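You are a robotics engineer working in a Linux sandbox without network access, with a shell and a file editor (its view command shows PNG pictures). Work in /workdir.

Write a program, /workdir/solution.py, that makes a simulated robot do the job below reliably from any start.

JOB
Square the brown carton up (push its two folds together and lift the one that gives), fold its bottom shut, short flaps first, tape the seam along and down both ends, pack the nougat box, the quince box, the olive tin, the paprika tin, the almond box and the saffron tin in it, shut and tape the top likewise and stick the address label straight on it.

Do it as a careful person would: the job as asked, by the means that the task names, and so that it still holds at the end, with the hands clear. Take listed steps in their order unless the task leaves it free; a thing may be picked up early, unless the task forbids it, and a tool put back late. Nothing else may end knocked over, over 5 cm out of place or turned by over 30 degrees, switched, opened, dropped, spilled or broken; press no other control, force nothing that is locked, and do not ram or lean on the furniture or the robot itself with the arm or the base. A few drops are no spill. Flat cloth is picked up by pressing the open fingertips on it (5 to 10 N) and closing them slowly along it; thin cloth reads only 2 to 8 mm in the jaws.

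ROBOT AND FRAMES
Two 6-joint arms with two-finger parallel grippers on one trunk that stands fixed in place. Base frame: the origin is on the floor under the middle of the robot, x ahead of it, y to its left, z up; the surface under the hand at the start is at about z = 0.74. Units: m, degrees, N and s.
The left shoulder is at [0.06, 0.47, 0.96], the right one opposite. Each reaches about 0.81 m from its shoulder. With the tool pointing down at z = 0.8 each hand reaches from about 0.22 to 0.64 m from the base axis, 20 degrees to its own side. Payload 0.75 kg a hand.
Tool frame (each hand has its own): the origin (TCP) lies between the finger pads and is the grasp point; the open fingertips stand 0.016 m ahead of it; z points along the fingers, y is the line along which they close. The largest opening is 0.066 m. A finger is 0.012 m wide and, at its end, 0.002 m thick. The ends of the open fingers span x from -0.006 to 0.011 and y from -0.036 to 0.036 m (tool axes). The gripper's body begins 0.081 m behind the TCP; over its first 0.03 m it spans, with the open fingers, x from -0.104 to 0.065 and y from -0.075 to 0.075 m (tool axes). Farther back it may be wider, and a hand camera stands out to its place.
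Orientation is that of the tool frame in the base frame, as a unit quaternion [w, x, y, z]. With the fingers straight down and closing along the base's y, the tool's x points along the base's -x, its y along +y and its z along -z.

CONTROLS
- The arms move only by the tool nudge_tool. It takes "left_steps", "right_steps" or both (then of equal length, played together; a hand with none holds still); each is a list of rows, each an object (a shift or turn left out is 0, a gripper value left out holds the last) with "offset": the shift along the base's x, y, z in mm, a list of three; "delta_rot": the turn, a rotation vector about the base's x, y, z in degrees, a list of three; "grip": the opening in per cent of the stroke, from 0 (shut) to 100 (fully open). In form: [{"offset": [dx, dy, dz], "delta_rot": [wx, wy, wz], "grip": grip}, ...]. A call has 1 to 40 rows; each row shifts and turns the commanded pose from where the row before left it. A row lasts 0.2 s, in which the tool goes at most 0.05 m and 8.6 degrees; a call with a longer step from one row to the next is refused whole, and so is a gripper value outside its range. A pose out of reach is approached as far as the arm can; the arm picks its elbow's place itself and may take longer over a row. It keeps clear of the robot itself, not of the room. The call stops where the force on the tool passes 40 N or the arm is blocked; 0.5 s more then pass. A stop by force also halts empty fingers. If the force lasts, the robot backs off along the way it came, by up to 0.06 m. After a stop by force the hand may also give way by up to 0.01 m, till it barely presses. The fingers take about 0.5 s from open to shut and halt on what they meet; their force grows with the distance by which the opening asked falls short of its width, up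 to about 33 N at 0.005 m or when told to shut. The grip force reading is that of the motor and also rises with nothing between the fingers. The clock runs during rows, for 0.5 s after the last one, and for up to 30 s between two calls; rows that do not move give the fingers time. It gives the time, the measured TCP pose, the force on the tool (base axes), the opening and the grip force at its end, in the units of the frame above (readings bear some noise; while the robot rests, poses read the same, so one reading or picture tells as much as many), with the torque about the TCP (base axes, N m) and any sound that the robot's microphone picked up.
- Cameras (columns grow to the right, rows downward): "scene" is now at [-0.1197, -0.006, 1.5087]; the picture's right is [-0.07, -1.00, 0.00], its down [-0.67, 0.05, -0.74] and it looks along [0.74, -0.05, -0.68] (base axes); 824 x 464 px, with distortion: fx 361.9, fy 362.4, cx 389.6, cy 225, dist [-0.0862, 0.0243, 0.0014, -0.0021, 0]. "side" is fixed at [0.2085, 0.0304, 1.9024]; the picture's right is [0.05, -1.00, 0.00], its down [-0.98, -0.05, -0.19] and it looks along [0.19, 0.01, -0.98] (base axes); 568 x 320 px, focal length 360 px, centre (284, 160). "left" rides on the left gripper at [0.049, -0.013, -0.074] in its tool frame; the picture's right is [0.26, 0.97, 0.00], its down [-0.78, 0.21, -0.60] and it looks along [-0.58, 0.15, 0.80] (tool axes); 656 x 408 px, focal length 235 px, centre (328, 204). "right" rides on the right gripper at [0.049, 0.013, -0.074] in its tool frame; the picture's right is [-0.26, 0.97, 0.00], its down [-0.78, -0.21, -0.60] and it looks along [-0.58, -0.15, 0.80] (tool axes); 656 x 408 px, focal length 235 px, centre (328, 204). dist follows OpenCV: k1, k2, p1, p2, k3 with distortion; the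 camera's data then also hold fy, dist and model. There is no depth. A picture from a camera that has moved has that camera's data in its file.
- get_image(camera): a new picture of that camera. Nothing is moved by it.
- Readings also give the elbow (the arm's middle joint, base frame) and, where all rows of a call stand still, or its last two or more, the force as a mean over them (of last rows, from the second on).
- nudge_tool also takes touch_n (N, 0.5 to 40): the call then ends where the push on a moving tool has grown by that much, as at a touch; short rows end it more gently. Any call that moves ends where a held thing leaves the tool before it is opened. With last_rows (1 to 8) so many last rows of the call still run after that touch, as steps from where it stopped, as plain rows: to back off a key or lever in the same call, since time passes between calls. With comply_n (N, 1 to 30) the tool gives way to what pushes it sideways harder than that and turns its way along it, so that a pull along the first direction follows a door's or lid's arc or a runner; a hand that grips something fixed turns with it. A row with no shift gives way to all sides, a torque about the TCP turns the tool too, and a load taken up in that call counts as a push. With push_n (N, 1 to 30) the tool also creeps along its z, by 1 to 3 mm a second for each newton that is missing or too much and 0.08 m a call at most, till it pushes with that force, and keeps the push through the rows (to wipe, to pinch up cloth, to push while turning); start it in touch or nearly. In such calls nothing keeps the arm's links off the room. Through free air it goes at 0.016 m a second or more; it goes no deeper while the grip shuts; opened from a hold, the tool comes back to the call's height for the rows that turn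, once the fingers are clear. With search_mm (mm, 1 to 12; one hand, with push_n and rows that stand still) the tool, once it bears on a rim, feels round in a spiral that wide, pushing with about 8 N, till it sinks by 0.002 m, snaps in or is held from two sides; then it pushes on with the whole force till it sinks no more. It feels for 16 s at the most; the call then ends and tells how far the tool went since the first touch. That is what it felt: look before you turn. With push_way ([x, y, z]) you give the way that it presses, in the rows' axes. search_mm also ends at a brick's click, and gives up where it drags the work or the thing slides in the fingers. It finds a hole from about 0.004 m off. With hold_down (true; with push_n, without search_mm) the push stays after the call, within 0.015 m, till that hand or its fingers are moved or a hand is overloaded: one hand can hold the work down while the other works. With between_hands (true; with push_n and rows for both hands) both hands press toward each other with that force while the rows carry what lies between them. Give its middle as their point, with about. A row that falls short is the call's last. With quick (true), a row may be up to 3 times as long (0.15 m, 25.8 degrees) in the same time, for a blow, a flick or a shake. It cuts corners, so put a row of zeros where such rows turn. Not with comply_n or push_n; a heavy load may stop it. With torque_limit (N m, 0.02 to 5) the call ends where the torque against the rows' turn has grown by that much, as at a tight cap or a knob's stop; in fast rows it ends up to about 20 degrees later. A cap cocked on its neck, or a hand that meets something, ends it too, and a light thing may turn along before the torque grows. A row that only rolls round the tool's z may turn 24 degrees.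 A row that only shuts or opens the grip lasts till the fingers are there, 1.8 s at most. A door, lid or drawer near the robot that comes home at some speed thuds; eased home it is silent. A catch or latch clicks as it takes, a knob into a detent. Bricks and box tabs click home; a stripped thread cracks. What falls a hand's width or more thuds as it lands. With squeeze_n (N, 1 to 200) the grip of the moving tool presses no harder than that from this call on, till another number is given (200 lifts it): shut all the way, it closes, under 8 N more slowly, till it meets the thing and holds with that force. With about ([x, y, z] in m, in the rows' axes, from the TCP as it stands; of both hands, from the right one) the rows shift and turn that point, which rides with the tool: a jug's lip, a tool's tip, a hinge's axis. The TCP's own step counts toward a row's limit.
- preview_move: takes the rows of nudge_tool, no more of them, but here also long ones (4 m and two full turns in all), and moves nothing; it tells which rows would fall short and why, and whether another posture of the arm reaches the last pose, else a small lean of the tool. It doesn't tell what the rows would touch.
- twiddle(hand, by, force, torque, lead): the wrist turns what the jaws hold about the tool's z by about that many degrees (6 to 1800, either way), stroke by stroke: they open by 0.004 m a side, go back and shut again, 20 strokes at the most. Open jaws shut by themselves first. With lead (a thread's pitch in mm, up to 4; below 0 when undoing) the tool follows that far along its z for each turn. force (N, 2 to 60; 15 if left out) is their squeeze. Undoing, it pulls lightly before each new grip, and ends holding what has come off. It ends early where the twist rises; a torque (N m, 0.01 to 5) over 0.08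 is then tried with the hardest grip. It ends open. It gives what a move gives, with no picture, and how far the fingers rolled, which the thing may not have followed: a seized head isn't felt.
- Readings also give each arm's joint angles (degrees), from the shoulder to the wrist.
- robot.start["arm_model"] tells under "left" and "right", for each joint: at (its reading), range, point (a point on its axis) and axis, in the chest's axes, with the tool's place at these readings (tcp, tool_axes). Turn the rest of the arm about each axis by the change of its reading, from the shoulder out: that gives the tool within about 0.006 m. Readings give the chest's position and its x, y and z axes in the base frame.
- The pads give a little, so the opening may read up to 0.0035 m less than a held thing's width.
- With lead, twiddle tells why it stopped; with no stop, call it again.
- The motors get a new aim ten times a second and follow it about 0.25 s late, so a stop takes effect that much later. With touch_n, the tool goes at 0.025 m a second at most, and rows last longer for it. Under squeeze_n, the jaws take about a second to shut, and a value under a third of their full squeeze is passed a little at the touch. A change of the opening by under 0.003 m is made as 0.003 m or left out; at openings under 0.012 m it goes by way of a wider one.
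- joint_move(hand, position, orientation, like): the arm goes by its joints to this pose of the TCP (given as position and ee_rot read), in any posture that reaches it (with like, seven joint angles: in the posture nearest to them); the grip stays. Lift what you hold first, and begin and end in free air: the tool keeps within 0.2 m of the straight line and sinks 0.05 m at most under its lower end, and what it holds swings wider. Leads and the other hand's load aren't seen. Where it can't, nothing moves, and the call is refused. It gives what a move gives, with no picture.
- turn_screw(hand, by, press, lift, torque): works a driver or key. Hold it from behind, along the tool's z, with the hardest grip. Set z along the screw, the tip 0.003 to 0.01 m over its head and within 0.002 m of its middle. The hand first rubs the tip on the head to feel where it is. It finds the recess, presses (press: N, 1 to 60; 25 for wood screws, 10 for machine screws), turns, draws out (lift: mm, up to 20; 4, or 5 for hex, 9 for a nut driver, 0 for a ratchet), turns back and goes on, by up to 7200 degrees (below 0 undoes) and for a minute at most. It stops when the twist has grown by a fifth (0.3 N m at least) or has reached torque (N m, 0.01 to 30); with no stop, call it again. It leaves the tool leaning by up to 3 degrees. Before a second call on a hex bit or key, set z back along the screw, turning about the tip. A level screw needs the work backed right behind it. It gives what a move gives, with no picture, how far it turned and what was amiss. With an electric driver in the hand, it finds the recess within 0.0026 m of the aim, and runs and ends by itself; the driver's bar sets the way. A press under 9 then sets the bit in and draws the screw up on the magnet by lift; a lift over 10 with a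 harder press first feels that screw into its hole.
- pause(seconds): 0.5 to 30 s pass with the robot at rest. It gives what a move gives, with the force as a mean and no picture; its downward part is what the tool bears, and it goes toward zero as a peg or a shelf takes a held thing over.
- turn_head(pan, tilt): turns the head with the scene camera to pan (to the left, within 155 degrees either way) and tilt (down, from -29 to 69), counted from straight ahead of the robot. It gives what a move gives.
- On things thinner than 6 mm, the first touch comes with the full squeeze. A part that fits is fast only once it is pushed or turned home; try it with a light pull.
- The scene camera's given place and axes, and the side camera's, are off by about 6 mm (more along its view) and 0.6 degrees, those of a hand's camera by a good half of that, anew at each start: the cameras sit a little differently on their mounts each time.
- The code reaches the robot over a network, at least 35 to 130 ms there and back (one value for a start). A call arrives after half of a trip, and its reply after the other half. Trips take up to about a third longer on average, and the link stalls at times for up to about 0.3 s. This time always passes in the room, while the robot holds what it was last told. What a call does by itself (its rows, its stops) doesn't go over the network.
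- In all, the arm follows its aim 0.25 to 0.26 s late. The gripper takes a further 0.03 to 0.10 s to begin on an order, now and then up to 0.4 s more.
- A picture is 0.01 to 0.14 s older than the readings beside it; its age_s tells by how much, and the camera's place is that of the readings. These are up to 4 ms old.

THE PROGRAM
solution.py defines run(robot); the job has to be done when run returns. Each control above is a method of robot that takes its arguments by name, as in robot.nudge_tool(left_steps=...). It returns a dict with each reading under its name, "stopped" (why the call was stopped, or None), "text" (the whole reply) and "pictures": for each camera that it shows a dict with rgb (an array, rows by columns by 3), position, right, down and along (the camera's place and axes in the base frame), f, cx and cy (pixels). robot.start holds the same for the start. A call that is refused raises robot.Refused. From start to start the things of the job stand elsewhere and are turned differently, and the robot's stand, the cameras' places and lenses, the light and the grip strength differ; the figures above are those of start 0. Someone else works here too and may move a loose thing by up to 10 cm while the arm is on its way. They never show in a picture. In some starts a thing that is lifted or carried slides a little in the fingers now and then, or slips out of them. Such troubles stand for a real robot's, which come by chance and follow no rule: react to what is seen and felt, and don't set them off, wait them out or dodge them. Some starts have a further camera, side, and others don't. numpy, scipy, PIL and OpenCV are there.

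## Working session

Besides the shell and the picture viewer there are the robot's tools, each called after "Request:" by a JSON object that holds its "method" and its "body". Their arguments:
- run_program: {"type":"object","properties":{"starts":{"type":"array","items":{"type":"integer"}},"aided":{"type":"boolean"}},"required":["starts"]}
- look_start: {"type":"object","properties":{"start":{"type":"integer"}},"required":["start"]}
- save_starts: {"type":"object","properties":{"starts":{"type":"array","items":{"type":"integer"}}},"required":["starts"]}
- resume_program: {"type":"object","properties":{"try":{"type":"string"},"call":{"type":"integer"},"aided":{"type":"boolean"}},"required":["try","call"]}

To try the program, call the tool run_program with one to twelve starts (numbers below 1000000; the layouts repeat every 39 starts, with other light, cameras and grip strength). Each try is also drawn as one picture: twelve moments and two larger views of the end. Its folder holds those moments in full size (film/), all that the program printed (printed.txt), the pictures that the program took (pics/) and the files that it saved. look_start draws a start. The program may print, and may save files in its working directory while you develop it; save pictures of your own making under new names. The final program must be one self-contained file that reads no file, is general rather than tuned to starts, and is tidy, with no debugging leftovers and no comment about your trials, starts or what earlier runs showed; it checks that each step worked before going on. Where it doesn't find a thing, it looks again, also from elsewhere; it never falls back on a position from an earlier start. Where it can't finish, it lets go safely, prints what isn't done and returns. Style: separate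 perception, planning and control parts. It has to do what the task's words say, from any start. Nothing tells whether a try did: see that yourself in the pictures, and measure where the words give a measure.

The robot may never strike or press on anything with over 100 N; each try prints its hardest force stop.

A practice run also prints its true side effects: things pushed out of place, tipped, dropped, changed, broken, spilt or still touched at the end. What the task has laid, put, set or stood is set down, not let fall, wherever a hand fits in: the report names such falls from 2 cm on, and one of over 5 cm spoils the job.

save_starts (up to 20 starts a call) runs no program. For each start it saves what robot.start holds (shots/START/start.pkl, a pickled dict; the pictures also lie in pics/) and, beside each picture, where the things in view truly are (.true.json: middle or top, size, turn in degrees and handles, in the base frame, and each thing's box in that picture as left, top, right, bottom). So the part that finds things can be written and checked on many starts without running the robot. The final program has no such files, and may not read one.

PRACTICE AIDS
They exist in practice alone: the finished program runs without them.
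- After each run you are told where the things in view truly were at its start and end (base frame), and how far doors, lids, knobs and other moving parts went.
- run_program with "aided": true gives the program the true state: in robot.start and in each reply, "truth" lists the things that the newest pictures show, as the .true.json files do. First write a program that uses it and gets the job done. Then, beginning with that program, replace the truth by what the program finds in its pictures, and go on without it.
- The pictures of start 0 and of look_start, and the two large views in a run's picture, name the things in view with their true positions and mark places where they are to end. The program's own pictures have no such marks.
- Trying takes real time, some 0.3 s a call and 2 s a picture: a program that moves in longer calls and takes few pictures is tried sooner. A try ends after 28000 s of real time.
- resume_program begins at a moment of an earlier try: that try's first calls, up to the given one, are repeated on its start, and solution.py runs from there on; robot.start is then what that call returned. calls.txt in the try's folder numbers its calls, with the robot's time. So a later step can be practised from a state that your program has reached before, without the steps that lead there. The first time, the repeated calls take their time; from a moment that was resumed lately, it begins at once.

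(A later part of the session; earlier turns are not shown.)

Request:
{"method": "run_program", "body": {"starts": [114,115,116,117,118,119,120,121,122,123,124,125], "aided": true}}

```text
start 114: the program ran to its end; ended at 1256 s after 656 calls; force stops 0; side effects: none; picture: runs/104_start114/film.png
truly, at the start (base frame, m): brown carton middle [0.437, -0.027, 0.742], turned -87.0 degrees; nougat box middle [0.559, 0.32, 0.762], turned -57.0 degrees; brown carton inside top [0.394, -0.029, 0.813], turned -87.0 degrees; quince box middle [0.463, 0.319, 0.767], turned -57.0 degrees; olive tin middle [0.52, 0.232, 0.765], turned -57.0 degrees; paprika tin middle [0.391, 0.284, 0.77], turned -57.0 degrees; almond box middle [0.453, 0.188, 0.768], turned -57.0 degrees; saffron tin middle [0.369, 0.201, 0.762], turned -57.0 degrees; address label middle [0.453, -0.55, 0.815], turned -75.0 degrees; brown carton back bottom flap middle [0.359, -0.17, 0.751], turned to 0.0 degrees (shut 90.0, open 0.0); brown carton front bottom flap middle [0.353, -0.031, 0.742], turned to 0.0 degrees (shut 90.0, open 0.0); brown carton back wall middle [0.443, -0.167, 0.751], turned to 178.0 degrees (shut 90.0, open 0.0); goods board middle [0.475, 0.265, 0.745], turned -57.0 degrees; brown carton left bottom flap middle [0.355, 0.005, 0.748], turned to 0.0 degrees (shut 90.0, open 0.0); brown carton left wall middle [0.435, 0.008, 0.748], turned to 2.0 degrees (shut 90.0, open 0.0); brown carton back top flap middle [0.527, -0.163, 0.751], turned to 0.0 degrees (shut 90.0, open 0.0)
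truly, at the end (base frame, m): brown carton middle [0.334, 0.022, 0.79], turned 31.0 degrees; nougat box middle [0.421, -0.01, 0.759], turned 120.0 degrees; brown carton inside top [0.371, -0.04, 0.748], turned 31.0 degrees; quince box middle [0.393, -0.065, 0.76], turned 111.0 degrees; saffron tin middle [0.356, -0.011, 0.795], turned -61.0 degrees; address label middle [0.39, -0.071, 0.84], turned -59.0 degrees; label feeder middle [0.489, -0.54, 0.777], turned -75.0 degrees; green tape gun middle [0.463, -0.353, 0.769], turned 14.0 degrees; goods board middle [0.475, 0.265, 0.745], turned -57.0 degrees
truly, parts that move: brown carton back bottom flap turns from 90 (shut) to 0 (open) degrees: 0 at the start, -9.1 to 90.4 on the way, 90 at the end; brown carton front bottom flap turns from 90 (shut) to 0 (open) degrees: 0 at the start, -1.8 to 90.4 on the way, 90 at the end; brown carton back wall turns from 90 (shut) to 0 (open) degrees: 178 at the start, 45 to 178 on the way, 91 at the end; brown carton left bottom flap turns from 90 (shut) to 0 (open) degrees: 0 at the start, 0 to 140.5 on the way, 89.7 at the end; brown carton left wall turns from 90 (shut) to 0 (open) degrees: 2 at the start, 2 to 135 on the way, 89 at the end; brown carton back top flap turns from 90 (shut) to 0 (open) degrees: 0 at the start, -126.5 to 90.5 on the way, 90.4 at the end; brown carton front top flap turns from 90 (shut) to 0 (open) degrees: 0 at the start, -123.3 to 90.5 on the way, 90.4 at the end; brown carton left top flap turns from 90 (shut) to 0 (open) degrees: 0 at the start, -1.4 to 139.3 on the way, 91 at the end

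start 115: the program ran to its end; ended at 1150 s after 585 calls; force stops 0; side effects: none; picture: runs/104_start115/film.png
truly, at the start (base frame, m): brown carton middle [0.403, 0.084, 0.742], turned -102.0 degrees; nougat box middle [0.535, 0.52, 0.762], turned 10.0 degrees; brown carton inside top [0.362, 0.093, 0.813], turned -102.0 degrees; quince box middle [0.498, 0.432, 0.767], turned 10.0 degrees; olive tin middle [0.601, 0.45, 0.765], turned 10.0 degrees; paprika tin middle [0.503, 0.351, 0.77], turned 10.0 degrees; almond box middle [0.615, 0.372, 0.768], turned 10.0 degrees; saffron tin middle [0.57, 0.298, 0.762], turned 10.0 degrees; address label middle [0.474, -0.426, 0.815], turned -101.0 degrees; brown carton back bottom flap middle [0.292, -0.035, 0.751], turned to 0.0 degrees (shut 90.0, open 0.0); brown carton back wall middle [0.374, -0.053, 0.751], turned to 178.0 degrees (shut 90.0, open 0.0); brown carton front bottom flap middle [0.321, 0.102, 0.742], turned to 0.0 degrees (shut 90.0, open 0.0); brown carton left bottom flap middle [0.332, 0.135, 0.748], turned to 0.0 degrees (shut 90.0, open 0.0); brown carton left wall middle [0.41, 0.119, 0.748], turned to 2.0 degrees (shut 90.0, open 0.0); brown carton back top flap middle [0.456, -0.07, 0.751], turned to 0.0 degrees (shut 90.0, open 0.0); brown carton front top flap middle [0.485, 0.067, 0.742], turned to 0.0 degrees (shut 90.0, open 0.0)
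truly, at the end (base frame, m): brown carton middle [0.352, 0.032, 0.79], turned 28.0 degrees; nougat box middle [0.44, -0.011, 0.759], turned -62.0 degrees; quince box middle [0.406, -0.058, 0.76], turned 108.0 degrees; olive tin middle [0.321, -0.039, 0.762], turned 115.0 degrees; paprika tin middle [0.37, 0.005, 0.763], turned 118.0 degrees; almond box middle [0.4, -0.058, 0.795], turned -62.0 degrees; saffron tin middle [0.373, 0.003, 0.795], turned -62.0 degrees; address label middle [0.407, -0.063, 0.84], turned -65.0 degrees; label feeder middle [0.511, -0.434, 0.777], turned -101.0 degrees; goods board middle [0.553, 0.421, 0.745], turned 10.0 degrees; green tape gun middle [0.471, -0.254, 0.769], turned 1.0 degrees
truly, parts that move: brown carton back bottom flap turns from 90 (shut) to 0 (open) degrees: 0 at the start, -8.8 to 90.4 on the way, 90 at the end; brown carton back wall turns from 90 (shut) to 0 (open) degrees: 178 at the start, 45 to 178 on the way, 90.6 at the end; brown carton front bottom flap turns from 90 (shut) to 0 (open) degrees: 0 at the start, -1.5 to 90.4 on the way, 90 at the end; brown carton left bottom flap turns from 90 (shut) to 0 (open) degrees: 0 at the start, 0 to 140.9 on the way, 89.7 at the end; brown carton left wall turns from 90 (shut) to 0 (open) degrees: 2 at the start, 2 to 135 on the way, 89.4 at the end; brown carton back top flap turns from 90 (shut) to 0 (open) degrees: 0 at the start, -127 to 90.6 on the way, 90.5 at the end; brown carton front top flap turns from 90 (shut) to 0 (open) degrees: 0 at the start, -120.8 to 90.6 on the way, 90.5 at the end; brown carton left top flap turns from 90 (shut) to 0 (open) degrees: 0 at the start, -1.5 to 139.2 on the way, 92.1 at the end

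start 116: the program ran to its end; ended at 1401 s after 697 calls; force stops 0; side effects: none; picture: runs/104_start116/film.png
truly, at the start (base frame, m): brown carton middle [0.346, 0.183, 0.742], turned -64.0 degrees; nougat box middle [0.376, 0.448, 0.762], turned 84.0 degrees; brown carton inside top [0.308, 0.164, 0.813], turned -64.0 degrees; quince box middle [0.45, 0.388, 0.767], turned 84.0 degrees; olive tin middle [0.461, 0.491, 0.765], turned 84.0 degrees; paprika tin middle [0.529, 0.369, 0.77], turned 84.0 degrees; almond box middle [0.541, 0.483, 0.768], turned 84.0 degrees; saffron tin middle [0.598, 0.419, 0.762], turned 84.0 degrees; address label middle [0.402, -0.48, 0.815], turned -56.0 degrees; brown carton back bottom flap middle [0.331, 0.02, 0.751], turned to 0.0 degrees (shut 90.0, open 0.0); brown carton back wall middle [0.407, 0.057, 0.751], turned to 178.0 degrees (shut 90.0, open 0.0); brown carton front bottom flap middle [0.271, 0.146, 0.742], turned to 0.0 degrees (shut 90.0, open 0.0); brown carton left bottom flap middle [0.259, 0.18, 0.748], turned to 0.0 degrees (shut 90.0, open 0.0); brown carton left wall middle [0.331, 0.214, 0.748], turned to 2.0 degrees (shut 90.0, open 0.0); brown carton back top flap middle [0.482, 0.093, 0.751], turned to 0.0 degrees (shut 90.0, open 0.0); brown carton front top flap middle [0.422, 0.219, 0.742], turned to 0.0 degrees (shut 90.0, open 0.0)
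truly, at the end (base frame, m): brown carton middle [0.308, 0.047, 0.79], turned 34.0 degrees; nougat box middle [0.399, 0.01, 0.759], turned -56.0 degrees; quince box middle [0.362, -0.041, 0.76], turned 128.0 degrees; olive tin middle [0.282, -0.022, 0.762], turned -37.0 degrees; paprika tin middle [0.325, 0.015, 0.763], turned -58.0 degrees; almond box middle [0.364, -0.036, 0.795], turned -57.0 degrees; saffron tin middle [0.323, 0.016, 0.795], turned -56.0 degrees; address label middle [0.37, -0.046, 0.84], turned -56.0 degrees; label feeder middle [0.433, -0.459, 0.777], turned -56.0 degrees; goods board middle [0.476, 0.437, 0.745], turned 84.0 degrees; green tape gun middle [0.464, -0.251, 0.769], turned 5.0 degrees
truly, parts that move: brown carton back bottom flap turns from 90 (shut) to 0 (open) degrees: 0 at the start, -9.6 to 90.4 on the way, 90 at the end; brown carton back wall turns from 90 (shut) to 0 (open) degrees: 178 at the start, 45 to 178 on the way, 89.4 at the end; brown carton front bottom flap turns from 90 (shut) to 0 (open) degrees: 0 at the start, -1.6 to 90.4 on the way, 90 at the end; brown carton left bottom flap turns from 90 (shut) to 0 (open) degrees: 0 at the start, 0 to 140.4 on the way, 89.7 at the end; brown carton left wall turns from 90 (shut) to 0 (open) degrees: 2 at the start, 2 to 135 on the way, 90.6 at the end; brown carton back top flap turns from 90 (shut) to 0 (open) degrees: 0 at the start, -126.9 to 90.6 on the way, 90.5 at the end; brown carton front top flap turns from 90 (shut) to 0 (open) degrees: 0 at the start, -123.1 to 90.8 on the way, 90.6 at the end; brown carton left top flap turns from 90 (shut) to 0 (open) degrees: 0 at the start, 0 to 139.6 on the way, 92.9 at the end

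start 117: the program ran to its end; ended at 959 s after 486 calls; force stops 0; side effects: none; picture: runs/104_start117/film.png
truly, at the start (base frame, m): brown carton middle [0.407, 0.093, 0.742], turned -74.0 degrees; nougat box middle [0.468, 0.385, 0.762], turned 109.0 degrees; brown carton inside top [0.366, 0.081, 0.813], turned -74.0 degrees; quince box middle [0.56, 0.362, 0.767], turned 109.0 degrees; olive tin middle [0.526, 0.46, 0.765], turned 109.0 degrees; paprika tin middle [0.639, 0.378, 0.77], turned 109.0 degrees; almond box middle [0.602, 0.486, 0.768], turned 109.0 degrees; saffron tin middle [0.681, 0.452, 0.762], turned 109.0 degrees; address label middle [0.487, -0.44, 0.815], turned -65.0 degrees; brown carton front bottom flap middle [0.326, 0.069, 0.742], turned to 0.0 degrees (shut 90.0, open 0.0); brown carton left bottom flap middle [0.32, 0.104, 0.748], turned to 0.0 degrees (shut 90.0, open 0.0); brown carton back bottom flap middle [0.365, -0.065, 0.751], turned to 0.0 degrees (shut 90.0, open 0.0); brown carton left wall middle [0.397, 0.126, 0.748], turned to 2.0 degrees (shut 90.0, open 0.0); brown carton back wall middle [0.446, -0.042, 0.751], turned to 178.0 degrees (shut 90.0, open 0.0); brown carton left top flap middle [0.473, 0.149, 0.748], turned to 0.0 degrees (shut 90.0, open 0.0); brown carton front top flap middle [0.487, 0.116, 0.742], turned to 0.0 degrees (shut 90.0, open 0.0)
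truly, at the end (base frame, m): brown carton middle [0.359, 0.076, 0.79], turned 32.0 degrees; nougat box middle [0.453, 0.041, 0.759], turned -58.0 degrees; brown carton inside top [0.398, 0.015, 0.748], turned 32.0 degrees; quince box middle [0.423, -0.007, 0.761], turned 111.0 degrees; olive tin middle [0.338, 0.003, 0.762], turned -54.0 degrees; paprika tin middle [0.38, 0.047, 0.764], turned 123.0 degrees; almond box middle [0.416, -0.011, 0.796], turned 123.0 degrees; saffron tin middle [0.681, 0.452, 0.762], turned 109.0 degrees; address label middle [0.487, -0.44, 0.815], turned -65.0 degrees; label feeder middle [0.522, -0.424, 0.777], turned -65.0 degrees; goods board middle [0.562, 0.417, 0.745], turned 109.0 degrees; green tape gun middle [0.448, -0.241, 0.769], turned -10.0 degrees; brown carton front top flap middle [0.341, 0.105, 0.848], turned to -73.3 degrees (shut 90.0, open 0.0)
truly, parts that move: brown carton front bottom flap turns from 90 (shut) to 0 (open) degrees: 0 at the start, -1.7 to 90.3 on the way, 90.2 at the end; brown carton left bottom flap turns from 90 (shut) to 0 (open) degrees: 0 at the start, 0 to 134.6 on the way, 89.9 at the end; brown carton back bottom flap turns from 90 (shut) to 0 (open) degrees: 0 at the start, -10 to 90.4 on the way, 90.2 at the end; brown carton left wall turns from 90 (shut) to 0 (open) degrees: 2 at the start, 2 to 135 on the way, 87.7 at the end; brown carton back wall turns from 90 (shut) to 0 (open) degrees: 178 at the start, 45 to 178 on the way, 92.3 at the end; brown carton left top flap turns from 90 (shut) to 0 (open) degrees: 0 at the start, -1.4 to 0 on the way, -1.4 at the end; brown carton front top flap turns from 90 (shut) to 0 (open) degrees: 0 at the start, -125.8 to 1.4 on the way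, -73.3 at the end; brown carton back top flap turns from 90 (shut) to 0 (open) degrees: 0 at the start, -128 to 1.2 on the way, -73.7 at the end

start 118: the program ran to its end; ended at 1156 s after 595 calls; force stops 0; side effects: none; picture: runs/104_start118/film.png
truly, at the start (base frame, m): brown carton middle [0.471, 0.047, 0.742], turned -118.0 degrees; nougat box middle [0.57, 0.378, 0.762], turned -73.0 degrees; brown carton inside top [0.434, 0.067, 0.813], turned -118.0 degrees; quince box middle [0.478, 0.404, 0.767], turned -73.0 degrees; olive tin middle [0.509, 0.305, 0.765], turned -73.0 degrees; paprika tin middle [0.399, 0.391, 0.77], turned -73.0 degrees; almond box middle [0.432, 0.282, 0.768], turned -73.0 degrees; saffron tin middle [0.354, 0.317, 0.762], turned -73.0 degrees; address label middle [0.423, -0.495, 0.815], turned -110.0 degrees; goods board middle [0.474, 0.349, 0.745], turned -73.0 degrees; brown carton back bottom flap middle [0.332, -0.037, 0.751], turned to 0.0 degrees (shut 90.0, open 0.0); brown carton back wall middle [0.406, -0.076, 0.751], turned to 178.0 degrees (shut 90.0, open 0.0); brown carton front bottom flap middle [0.397, 0.087, 0.742], turned to 0.0 degrees (shut 90.0, open 0.0); brown carton left bottom flap middle [0.417, 0.116, 0.748], turned to 0.0 degrees (shut 90.0, open 0.0); brown carton back top flap middle [0.48, -0.115, 0.751], turned to 0.0 degrees (shut 90.0, open 0.0); brown carton left wall middle [0.488, 0.078, 0.748], turned to 2.0 degrees (shut 90.0, open 0.0)
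truly, at the end (base frame, m): brown carton middle [0.313, 0.044, 0.79], turned 34.0 degrees; nougat box middle [0.403, 0.015, 0.759], turned -56.0 degrees; brown carton inside top [0.354, -0.015, 0.748], turned 34.0 degrees; quince box middle [0.373, -0.04, 0.76], turned 107.0 degrees; olive tin middle [0.288, -0.028, 0.762], turned 125.0 degrees; paprika tin middle [0.332, 0.016, 0.763], turned -55.0 degrees; almond box middle [0.365, -0.037, 0.795], turned 123.0 degrees; saffron tin middle [0.33, 0.017, 0.795], turned 124.0 degrees; address label middle [0.375, -0.043, 0.84], turned -56.0 degrees; label feeder middle [0.459, -0.508, 0.777], turned -110.0 degrees; goods board middle [0.474, 0.349, 0.745], turned -73.0 degrees; green tape gun middle [0.467, -0.3, 0.769], turned 2.0 degrees
truly, parts that move: brown carton back bottom flap turns from 90 (shut) to 0 (open) degrees: 0 at the start, -10.2 to 90.4 on the way, 90 at the end; brown carton back wall turns from 90 (shut) to 0 (open) degrees: 178 at the start, 45 to 178 on the way, 89.9 at the end; brown carton front bottom flap turns from 90 (shut) to 0 (open) degrees: 0 at the start, -1.4 to 90.9 on the way, 90 at the end; brown carton left bottom flap turns from 90 (shut) to 0 (open) degrees: 0 at the start, 0 to 142.5 on the way, 89.7 at the end; brown carton back top flap turns from 90 (shut) to 0 (open) degrees: 0 at the start, -126.6 to 90.7 on the way, 90.6 at the end; brown carton left wall turns from 90 (shut) to 0 (open) degrees: 2 at the start, 2 to 135 on the way, 90.1 at the end; brown carton left top flap turns from 90 (shut) to 0 (open) degrees: 0 at the start, -2.8 to 137.9 on the way, 93.6 at the end; brown carton front top flap turns from 90 (shut) to 0 (open) degrees: 0 at the start, -122.6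 to 90.8 on the way, 90.6 at the end

start 119: the program ran to its end; ended at 665 s after 325 calls; force stops 0; side effects: pc board was pushed out of place; picture: runs/104_start119/film.png
truly, at the start (base frame, m): brown carton middle [0.413, 0.015, 0.742], turned -89.0 degrees; nougat box middle [0.337, 0.191, 0.762], turned 178.0 degrees; brown carton inside top [0.371, 0.014, 0.814], turned -89.0 degrees; quince box middle [0.393, 0.269, 0.767], turned 178.0 degrees; olive tin middle [0.289, 0.273, 0.765], turned 178.0 degrees; paprika tin middle [0.406, 0.348, 0.77], turned 178.0 degrees; almond box middle [0.292, 0.353, 0.768], turned 178.0 degrees; saffron tin middle [0.352, 0.415, 0.762], turned 178.0 degrees; address label middle [0.346, -0.504, 0.815], turned -83.0 degrees; brown carton back bottom flap middle [0.332, -0.127, 0.751], turned to 0.0 degrees (shut 90.0, open 0.0); brown carton back wall middle [0.416, -0.125, 0.751], turned to 178.0 degrees (shut 90.0, open 0.0); brown carton front bottom flap middle [0.329, 0.013, 0.742], turned to -0.0 degrees (shut 90.0, open 0.0); brown carton left bottom flap middle [0.333, 0.048, 0.748], turned to 0.0 degrees (shut 90.0, open 0.0); goods board middle [0.341, 0.291, 0.745], turned 178.0 degrees; brown carton left wall middle [0.412, 0.05, 0.748], turned to 2.0 degrees (shut 90.0, open 0.0); brown carton back top flap middle [0.5, -0.123, 0.751], turned to 0.0 degrees (shut 90.0, open 0.0)
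truly, at the end (base frame, m): brown carton middle [0.343, 0.017, 0.79], turned 33.0 degrees; nougat box middle [0.35, 0.276, 0.762], turned -173.0 degrees; brown carton inside top [0.382, -0.043, 0.748], turned 33.0 degrees; quince box middle [0.392, 0.361, 0.767], turned -174.0 degrees; olive tin middle [0.29, 0.349, 0.765], turned -173.0 degrees; paprika tin middle [0.393, 0.441, 0.77], turned -174.0 degrees; almond box middle [0.281, 0.428, 0.768], turned -173.0 degrees; saffron tin middle [0.33, 0.498, 0.762], turned -173.0 degrees; address label middle [0.346, -0.504, 0.815], turned -83.0 degrees; label feeder middle [0.383, -0.499, 0.777], turned -83.0 degrees; goods board middle [0.339, 0.377, 0.745], turned -173.0 degrees; green tape gun middle [0.373, -0.285, 0.769], turned -12.0 degrees; brown carton back top flap middle [0.441, -0.131, 0.849], turned to -72.5 degrees (shut 90.0, open 0.0); brown carton left top flap middle [0.293, -0.1, 0.87], turned to -0.2 degrees (shut 90.0, open 0.0)
truly, parts that move: brown carton back bottom flap turns from 90 (shut) to 0 (open) degrees: 0 at the start, -9.8 to 90.4 on the way, 90.3 at the end; brown carton back wall turns from 90 (shut) to 0 (open) degrees: 178 at the start, 45 to 178 on the way, 91.3 at the end; brown carton front bottom flap turns from 90 (shut) to 0 (open) degrees: -0 at the start, -1.6 to 90.4 on the way, 90.3 at the end; brown carton left bottom flap turns from 90 (shut) to 0 (open) degrees: 0 at the start, -0.2 to 143 on the way, 90 at the end; brown carton left wall turns from 90 (shut) to 0 (open) degrees: 2 at the start, 2 to 135 on the way, 88.7 at the end; brown carton back top flap turns from 90 (shut) to 0 (open) degrees: 0 at the start, -124.9 to 0.7 on the way, -72.5 at the end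; brown carton front top flap turns from 90 (shut) to 0 (open) degrees: -0 at the start, -124.9 to 1.9 on the way, -72.8 at the end; brown carton left top flap turns from 90 (shut) to 0 (open) degrees: 0 at the start, -0.2 to 0 on the way, -0.2 at the end

start 120: the program ran to its end; ended at 1180 s after 587 calls; force stops 0; side effects: none; picture: runs/104_start120/film.png
truly, at the start (base frame, m): brown carton middle [0.348, -0.019, 0.742], turned -119.0 degrees; nougat box middle [0.568, 0.364, 0.762], turned -76.0 degrees; brown carton inside top [0.311, 0.001, 0.813], turned -119.0 degrees; quince box middle [0.478, 0.396, 0.767], turned -76.0 degrees; olive tin middle [0.503, 0.295, 0.765], turned -76.0 degrees; paprika tin middle [0.398, 0.386, 0.77], turned -76.0 degrees; almond box middle [0.426, 0.276, 0.768], turned -76.0 degrees; saffron tin middle [0.35, 0.316, 0.762], turned -76.0 degrees; address label middle [0.33, -0.521, 0.815], turned -75.0 degrees; brown carton back wall middle [0.281, -0.142, 0.751], turned to 178.0 degrees (shut 90.0, open 0.0); brown carton left wall middle [0.364, 0.012, 0.748], turned to 2.0 degrees (shut 90.0, open 0.0); brown carton front top flap middle [0.421, -0.059, 0.742], turned to 0.0 degrees (shut 90.0, open 0.0); brown carton back top flap middle [0.354, -0.182, 0.751], turned to 0.0 degrees (shut 90.0, open 0.0); brown carton left top flap middle [0.435, -0.026, 0.748], turned to 0.0 degrees (shut 90.0, open 0.0); brown carton front bottom flap middle [0.274, 0.021, 0.742], turned to 0.0 degrees (shut 90.0, open 0.0); brown carton back bottom flap middle [0.207, -0.102, 0.751], turned to 0.0 degrees (shut 90.0, open 0.0)
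truly, at the end (base frame, m): brown carton middle [0.33, 0.037, 0.79], turned 28.0 degrees; nougat box middle [0.42, -0.004, 0.759], turned -64.0 degrees; brown carton inside top [0.364, -0.026, 0.748], turned 28.0 degrees; olive tin middle [0.3, -0.037, 0.762], turned -65.0 degrees; paprika tin middle [0.348, 0.006, 0.763], turned -62.0 degrees; almond box middle [0.378, -0.049, 0.795], turned 118.0 degrees; saffron tin middle [0.348, 0.009, 0.795], turned 118.0 degrees; address label middle [0.348, -0.517, 0.816], turned -76.0 degrees; label feeder middle [0.367, -0.511, 0.777], turned -75.0 degrees; green tape gun middle [0.386, -0.317, 0.769], turned 12.0 degrees; goods board middle [0.471, 0.34, 0.745], turned -76.0 degrees
truly, parts that move: brown carton back wall turns from 90 (shut) to 0 (open) degrees: 178 at the start, 45 to 178 on the way, 90.6 at the end; brown carton left wall turns from 90 (shut) to 0 (open) degrees: 2 at the start, 2 to 135 on the way, 89.4 at the end; brown carton front top flap turns from 90 (shut) to 0 (open) degrees: 0 at the start, -124 to 90.8 on the way, 90.5 at the end; brown carton back top flap turns from 90 (shut) to 0 (open) degrees: 0 at the start, -123.5 to 90.7 on the way, 90.5 at the end; brown carton left top flap turns from 90 (shut) to 0 (open) degrees: 0 at the start, -1.5 to 139.4 on the way, 92.5 at the end; brown carton front bottom flap turns from 90 (shut) to 0 (open) degrees: 0 at the start, -1.5 to 90.4 on the way, 90 at the end; brown carton back bottom flap turns from 90 (shut) to 0 (open) degrees: 0 at the start, -9.1 to 90.4 on the way, 90 at the end; brown carton left bottom flap turns from 90 (shut) to 0 (open) degrees: 0 at the start, 0 to 139.4 on the way, 89.7 at the end

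start 121: the program ran to its end; ended at 1188 s after 582 calls; force stops 0; side effects: none; picture: runs/104_start121/film.png
truly, at the start (base frame, m): brown carton middle [0.457, -0.043, 0.742], turned -86.0 degrees; nougat box middle [0.488, 0.174, 0.762], turned -157.0 degrees; brown carton inside top [0.415, -0.046, 0.813], turned -86.0 degrees; quince box middle [0.505, 0.267, 0.767], turned -157.0 degrees; olive tin middle [0.41, 0.227, 0.765], turned -157.0 degrees; paprika tin middle [0.484, 0.345, 0.77], turned -157.0 degrees; almond box middle [0.379, 0.301, 0.768], turned -157.0 degrees; saffron tin middle [0.407, 0.382, 0.762], turned -157.0 degrees; address label middle [0.416, -0.535, 0.815], turned -108.0 degrees; goods board middle [0.45, 0.266, 0.745], turned -157.0 degrees; brown carton back bottom flap middle [0.382, -0.188, 0.751], turned to 0.0 degrees (shut 90.0, open 0.0); brown carton front bottom flap middle [0.373, -0.049, 0.742], turned to 0.0 degrees (shut 90.0, open 0.0); brown carton left bottom flap middle [0.374, -0.013, 0.748], turned to 0.0 degrees (shut 90.0, open 0.0); brown carton back wall middle [0.466, -0.183, 0.751], turned to 178.0 degrees (shut 90.0, open 0.0); brown carton left wall middle [0.454, -0.008, 0.748], turned to 2.0 degrees (shut 90.0, open 0.0); brown carton back top flap middle [0.549, -0.177, 0.751], turned to 0.0 degrees (shut 90.0, open 0.0)
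truly, at the end (base frame, m): brown carton middle [0.316, 0.015, 0.79], turned 30.0 degrees; nougat box middle [0.402, -0.021, 0.759], turned -61.0 degrees; brown carton inside top [0.352, -0.047, 0.748], turned 30.0 degrees; quince box middle [0.371, -0.069, 0.76], turned -71.0 degrees; olive tin middle [0.29, -0.06, 0.762], turned -60.0 degrees; paprika tin middle [0.333, -0.015, 0.763], turned -60.0 degrees; almond box middle [0.366, -0.068, 0.795], turned -60.0 degrees; saffron tin middle [0.336, -0.015, 0.795], turned -59.0 degrees; address label middle [0.374, -0.079, 0.84], turned -69.0 degrees; label feeder middle [0.452, -0.546, 0.777], turned -108.0 degrees; green tape gun middle [0.457, -0.354, 0.769], turned -5.0 degrees; goods board middle [0.45, 0.266, 0.745], turned -157.0 degrees
truly, parts that move: brown carton back bottom flap turns from 90 (shut) to 0 (open) degrees: 0 at the start, -10.1 to 90.4 on the way, 90 at the end; brown carton front bottom flap turns from 90 (shut) to 0 (open) degrees: 0 at the start, -1.6 to 90.4 on the way, 90 at the end; brown carton left bottom flap turns from 90 (shut) to 0 (open) degrees: 0 at the start, 0 to 143.3 on the way, 89.7 at the end; brown carton back wall turns from 90 (shut) to 0 (open) degrees: 178 at the start, 45 to 178 on the way, 90.9 at the end; brown carton left wall turns from 90 (shut) to 0 (open) degrees: 2 at the start, 2 to 135 on the way, 89.1 at the end; brown carton back top flap turns from 90 (shut) to 0 (open) degrees: 0 at the start, -124.1 to 90.6 on the way, 90.5 at the end; brown carton front top flap turns from 90 (shut) to 0 (open) degrees: 0 at the start, -122.7 to 90.5 on the way, 90.4 at the end; brown carton left top flap turns from 90 (shut) to 0 (open) degrees: 0 at the start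, -1.6 to 139.2 on the way, 91.4 at the end

start 122: the program ran to its end; ended at 958 s after 435 calls; force stops 4, the hardest at 48 N; side effects: none; picture: runs/104_start122/film.png
truly, at the start (base frame, m): brown carton middle [0.439, 0.016, 0.742], turned -106.0 degrees; nougat box middle [0.361, 0.262, 0.762], turned 131.0 degrees; brown carton inside top [0.399, 0.028, 0.813], turned -106.0 degrees; quince box middle [0.455, 0.275, 0.767], turned 131.0 degrees; olive tin middle [0.387, 0.354, 0.765], turned 131.0 degrees; paprika tin middle [0.522, 0.321, 0.77], turned 131.0 degrees; almond box middle [0.447, 0.406, 0.768], turned 131.0 degrees; saffron tin middle [0.533, 0.406, 0.762], turned 131.0 degrees; address label middle [0.38, -0.476, 0.815], turned -87.0 degrees; goods board middle [0.436, 0.328, 0.745], turned 131.0 degrees; brown carton back bottom flap middle [0.32, -0.095, 0.751], turned to 0.0 degrees (shut 90.0, open 0.0); brown carton back wall middle [0.401, -0.118, 0.751], turned to 178.0 degrees (shut 90.0, open 0.0); brown carton front bottom flap middle [0.359, 0.039, 0.742], turned to 0.0 degrees (shut 90.0, open 0.0); brown carton left bottom flap middle [0.372, 0.072, 0.748], turned to 0.0 degrees (shut 90.0, open 0.0); brown carton back top flap middle [0.481, -0.141, 0.751], turned to 0.0 degrees (shut 90.0, open 0.0); brown carton left wall middle [0.449, 0.05, 0.748], turned to 2.0 degrees (shut 90.0, open 0.0)
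truly, at the end (base frame, m): brown carton middle [0.375, 0.03, 0.79], turned 19.0 degrees; nougat box middle [0.454, -0.021, 0.759], turned -73.0 degrees; quince box middle [0.411, -0.069, 0.76], turned 101.0 degrees; olive tin middle [0.33, -0.033, 0.762], turned -68.0 degrees; paprika tin middle [0.384, -0.002, 0.763], turned 108.0 degrees; almond box middle [0.461, -0.016, 0.801], turned 19.0 degrees; saffron tin middle [0.388, -0.002, 0.795], turned 109.0 degrees; address label middle [0.38, -0.476, 0.815], turned -87.0 degrees; label feeder middle [0.418, -0.475, 0.777], turned -87.0 degrees; green tape gun middle [0.423, -0.306, 0.769], turned -6.0 degrees; goods board middle [0.436, 0.33, 0.745], turned 131.0 degrees; brown carton back top flap middle [0.432, -0.139, 0.849], turned to -72.6 degrees (shut 90.0, open 0.0)
truly, parts that move: brown carton back bottom flap turns from 90 (shut) to 0 (open) degrees: 0 at the start, -10.4 to 90.4 on the way, 90.3 at the end; brown carton back wall turns from 90 (shut) to 0 (open) degrees: 178 at the start, 45 to 178 on the way, 90.3 at the end; brown carton front bottom flap turns from 90 (shut) to 0 (open) degrees: 0 at the start, -2.1 to 90.4 on the way, 90 at the end; brown carton left bottom flap turns from 90 (shut) to 0 (open) degrees: 0 at the start, 0 to 138.7 on the way, 89.7 at the end; brown carton back top flap turns from 90 (shut) to 0 (open) degrees: 0 at the start, -125.4 to 1.5 on the way, -72.6 at the end; brown carton left wall turns from 90 (shut) to 0 (open) degrees: 2 at the start, 2 to 135 on the way, 89.7 at the end; brown carton front top flap turns from 90 (shut) to 0 (open) degrees: 0 at the start, -121.8 to 2.9 on the way, -70.9 at the end; brown carton left top flap turns from 90 (shut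) to 0 (open) degrees: 0 at the start, -2 to 138.1 on the way, 82.4 at the end

start 123: the program ran to its end; ended at 963 s after 482 calls; force stops 0; side effects: none; picture: runs/104_start123/film.png
truly, at the start (base frame, m): brown carton middle [0.447, -0.02, 0.742], turned -123.0 degrees; nougat box middle [0.557, 0.317, 0.762], turned -77.0 degrees; brown carton inside top [0.411, 0.003, 0.813], turned -123.0 degrees; quince box middle [0.468, 0.35, 0.767], turned -77.0 degrees; olive tin middle [0.491, 0.249, 0.765], turned -77.0 degrees; paprika tin middle [0.388, 0.343, 0.77], turned -77.0 degrees; almond box middle [0.413, 0.231, 0.768], turned -77.0 degrees; saffron tin middle [0.338, 0.273, 0.762], turned -77.0 degrees; address label middle [0.464, -0.512, 0.815], turned -72.0 degrees; goods board middle [0.46, 0.295, 0.745], turned -77.0 degrees; brown carton back bottom flap middle [0.3, -0.092, 0.751], turned to 0.0 degrees (shut 90.0, open 0.0); brown carton left bottom flap middle [0.399, 0.053, 0.748], turned to 0.0 degrees (shut 90.0, open 0.0); brown carton back wall middle [0.37, -0.138, 0.751], turned to 178.0 degrees (shut 90.0, open 0.0); brown carton front bottom flap middle [0.376, 0.025, 0.742], turned to 0.0 degrees (shut 90.0, open 0.0); brown carton left wall middle [0.466, 0.009, 0.748], turned to 2.0 degrees (shut 90.0, open 0.0); brown carton back top flap middle [0.441, -0.183, 0.751], turned to 0.0 degrees (shut 90.0, open 0.0)
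truly, at the end (base frame, m): brown carton middle [0.334, 0.023, 0.79], turned 29.0 degrees; nougat box middle [0.421, -0.011, 0.759], turned -63.0 degrees; brown carton inside top [0.37, -0.039, 0.748], turned 29.0 degrees; olive tin middle [0.304, -0.046, 0.762], turned 120.0 degrees; paprika tin middle [0.356, -0.005, 0.763], turned -61.0 degrees; almond box middle [0.383, -0.059, 0.795], turned 119.0 degrees; saffron tin middle [0.359, -0.009, 0.795], turned -61.0 degrees; address label middle [0.391, -0.072, 0.84], turned -61.0 degrees; label feeder middle [0.5, -0.5, 0.777], turned -72.0 degrees; goods board middle [0.46, 0.295, 0.745], turned -77.0 degrees; green tape gun middle [0.512, -0.333, 0.769], turned 1.0 degrees
truly, parts that move: brown carton back bottom flap turns from 90 (shut) to 0 (open) degrees: 0 at the start, -10.9 to 90.4 on the way, 90 at the end; brown carton left bottom flap turns from 90 (shut) to 0 (open) degrees: 0 at the start, 0 to 139.9 on the way, 89.7 at the end; brown carton back wall turns from 90 (shut) to 0 (open) degrees: 178 at the start, 45 to 178 on the way, 91 at the end; brown carton front bottom flap turns from 90 (shut) to 0 (open) degrees: 0 at the start, -1.9 to 90.4 on the way, 90 at the end; brown carton left wall turns from 90 (shut) to 0 (open) degrees: 2 at the start, 2 to 135 on the way, 89 at the end; brown carton back top flap turns from 90 (shut) to 0 (open) degrees: 0 at the start, -120.5 to 90.5 on the way, 90.4 at the end; brown carton left top flap turns from 90 (shut) to 0 (open) degrees: 0 at the start, -2 to 139.5 on the way, 91 at the end; brown carton front top flap turns from 90 (shut) to 0 (open) degrees: 0 at the start, -124.3 to 90.5 on the way, 90.4 at the end

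start 124: the program ran to its end; ended at 1055 s after 538 calls; force stops 0; side effects: none; picture: runs/104_start124/film.png
truly, at the start (base frame, m): brown carton middle [0.456, 0.044, 0.742], turned -87.0 degrees; nougat box middle [0.668, 0.298, 0.762], turned -96.0 degrees; brown carton inside top [0.414, 0.042, 0.813], turned -87.0 degrees; quince box middle [0.595, 0.359, 0.767], turned -96.0 degrees; olive tin middle [0.583, 0.255, 0.765], turned -96.0 degrees; paprika tin middle [0.516, 0.378, 0.77], turned -96.0 degrees; almond box middle [0.503, 0.264, 0.768], turned -96.0 degrees; saffron tin middle [0.446, 0.328, 0.762], turned -96.0 degrees; address label middle [0.48, -0.471, 0.815], turned -98.0 degrees; brown carton back bottom flap middle [0.38, -0.1, 0.751], turned to 0.0 degrees (shut 90.0, open 0.0); brown carton front bottom flap middle [0.372, 0.04, 0.742], turned to 0.0 degrees (shut 90.0, open 0.0); brown carton back wall middle [0.463, -0.095, 0.751], turned to 178.0 degrees (shut 90.0, open 0.0); brown carton left bottom flap middle [0.374, 0.075, 0.748], turned to 0.0 degrees (shut 90.0, open 0.0); brown carton left wall middle [0.454, 0.079, 0.748], turned to 2.0 degrees (shut 90.0, open 0.0); brown carton back top flap middle [0.547, -0.091, 0.751], turned to 0.0 degrees (shut 90.0, open 0.0); brown carton front top flap middle [0.54, 0.049, 0.742], turned to 0.0 degrees (shut 90.0, open 0.0)
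truly, at the end (base frame, m): brown carton middle [0.331, 0.016, 0.79], turned 34.0 degrees; nougat box middle [0.425, -0.021, 0.759], turned -60.0 degrees; brown carton inside top [0.37, -0.044, 0.748], turned 34.0 degrees; quince box middle [0.396, -0.066, 0.76], turned 115.0 degrees; olive tin middle [0.307, -0.061, 0.762], turned -54.0 degrees; paprika tin middle [0.348, -0.012, 0.763], turned 125.0 degrees; almond box middle [0.382, -0.067, 0.795], turned 122.0 degrees; saffron tin middle [0.351, -0.011, 0.795], turned -56.0 degrees; address label middle [0.394, -0.071, 0.84], turned -57.0 degrees; label feeder middle [0.517, -0.476, 0.777], turned -98.0 degrees; green tape gun middle [0.476, -0.302, 0.769], turned 8.0 degrees; goods board middle [0.569, 0.309, 0.745], turned -96.0 degrees
truly, parts that move: brown carton back bottom flap turns from 90 (shut) to 0 (open) degrees: 0 at the start, -9 to 90.4 on the way, 90 at the end; brown carton front bottom flap turns from 90 (shut) to 0 (open) degrees: 0 at the start, -1.8 to 90.4 on the way, 90 at the end; brown carton back wall turns from 90 (shut) to 0 (open) degrees: 178 at the start, 45 to 178 on the way, 90.9 at the end; brown carton left bottom flap turns from 90 (shut) to 0 (open) degrees: 0 at the start, 0 to 139.3 on the way, 89.7 at the end; brown carton left wall turns from 90 (shut) to 0 (open) degrees: 2 at the start, 2 to 135 on the way, 89.1 at the end; brown carton back top flap turns from 90 (shut) to 0 (open) degrees: 0 at the start, -123.5 to 90.6 on the way, 90.4 at the end; brown carton front top flap turns from 90 (shut) to 0 (open) degrees: 0 at the start, -124.2 to 90.5 on the way, 90.4 at the end; brown carton left top flap turns from 90 (shut) to 0 (open) degrees: 0 at the start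, -1.7 to 137.8 on the way, 91.2 at the end

start 125: the program ran to its end; ended at 1223 s after 613 calls; force stops 0; side effects: none; picture: runs/104_start125/film.png
truly, at the start (base frame, m): brown carton middle [0.377, 0.039, 0.742], turned -9.0 degrees; nougat box middle [0.295, 0.324, 0.762], turned 95.0 degrees; brown carton inside top [0.371, -0.003, 0.813], turned -9.0 degrees; quince box middle [0.379, 0.28, 0.767], turned 95.0 degrees; olive tin middle [0.369, 0.383, 0.765], turned 95.0 degrees; paprika tin middle [0.46, 0.277, 0.77], turned 95.0 degrees; almond box middle [0.449, 0.391, 0.768], turned 95.0 degrees; saffron tin middle [0.518, 0.34, 0.762], turned 95.0 degrees; address label middle [0.476, -0.562, 0.815], turned -81.0 degrees; brown carton left bottom flap middle [0.33, -0.035, 0.748], turned to 0.0 degrees (shut 90.0, open 0.0); brown carton front bottom flap middle [0.364, -0.044, 0.742], turned to 0.0 degrees (shut 90.0, open 0.0); brown carton left wall middle [0.343, 0.044, 0.748], turned to 2.0 degrees (shut 90.0, open 0.0); goods board middle [0.394, 0.333, 0.745], turned 95.0 degrees; brown carton back bottom flap middle [0.503, -0.066, 0.751], turned to 0.0 degrees (shut 90.0, open 0.0); brown carton back wall middle [0.516, 0.017, 0.751], turned to 178.0 degrees (shut 90.0, open 0.0); brown carton left top flap middle [0.355, 0.123, 0.748], turned to 0.0 degrees (shut 90.0, open 0.0)
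truly, at the end (base frame, m): brown carton middle [0.327, 0.036, 0.79], turned 29.0 degrees; nougat box middle [0.415, -0.002, 0.759], turned 118.0 degrees; brown carton inside top [0.362, -0.026, 0.748], turned 29.0 degrees; quince box middle [0.385, -0.052, 0.76], turned 109.0 degrees; olive tin middle [0.299, -0.038, 0.762], turned 118.0 degrees; paprika tin middle [0.346, 0.007, 0.763], turned 119.0 degrees; almond box middle [0.373, -0.051, 0.795], turned 119.0 degrees; address label middle [0.382, -0.053, 0.84], turned -61.0 degrees; goods board middle [0.394, 0.333, 0.745], turned 95.0 degrees; label feeder middle [0.513, -0.556, 0.777], turned -81.0 degrees; green tape gun middle [0.534, -0.386, 0.769], turned 2.0 degrees
truly, parts that move: brown carton left bottom flap turns from 90 (shut) to 0 (open) degrees: 0 at the start, -0.1 to 137.2 on the way, 89.7 at the end; brown carton front bottom flap turns from 90 (shut) to 0 (open) degrees: 0 at the start, -2.7 to 90.4 on the way, 90 at the end; brown carton left wall turns from 90 (shut) to 0 (open) degrees: 2 at the start, 2 to 135 on the way, 89.4 at the end; brown carton back bottom flap turns from 90 (shut) to 0 (open) degrees: 0 at the start, -9.5 to 90.4 on the way, 90 at the end; brown carton back wall turns from 90 (shut) to 0 (open) degrees: 178 at the start, 45 to 178 on the way, 90.6 at the end; brown carton left top flap turns from 90 (shut) to 0 (open) degrees: 0 at the start, -1.5 to 139.5 on the way, 91.1 at the end; brown carton front top flap turns from 90 (shut) to 0 (open) degrees: 0 at the start, -120.9 to 90.5 on the way, 90.4 at the end; brown carton back top flap turns from 90 (shut) to 0 (open) degrees: 0 at the start, -125.2 to 90.5 on the way, 90.4 at the end
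```

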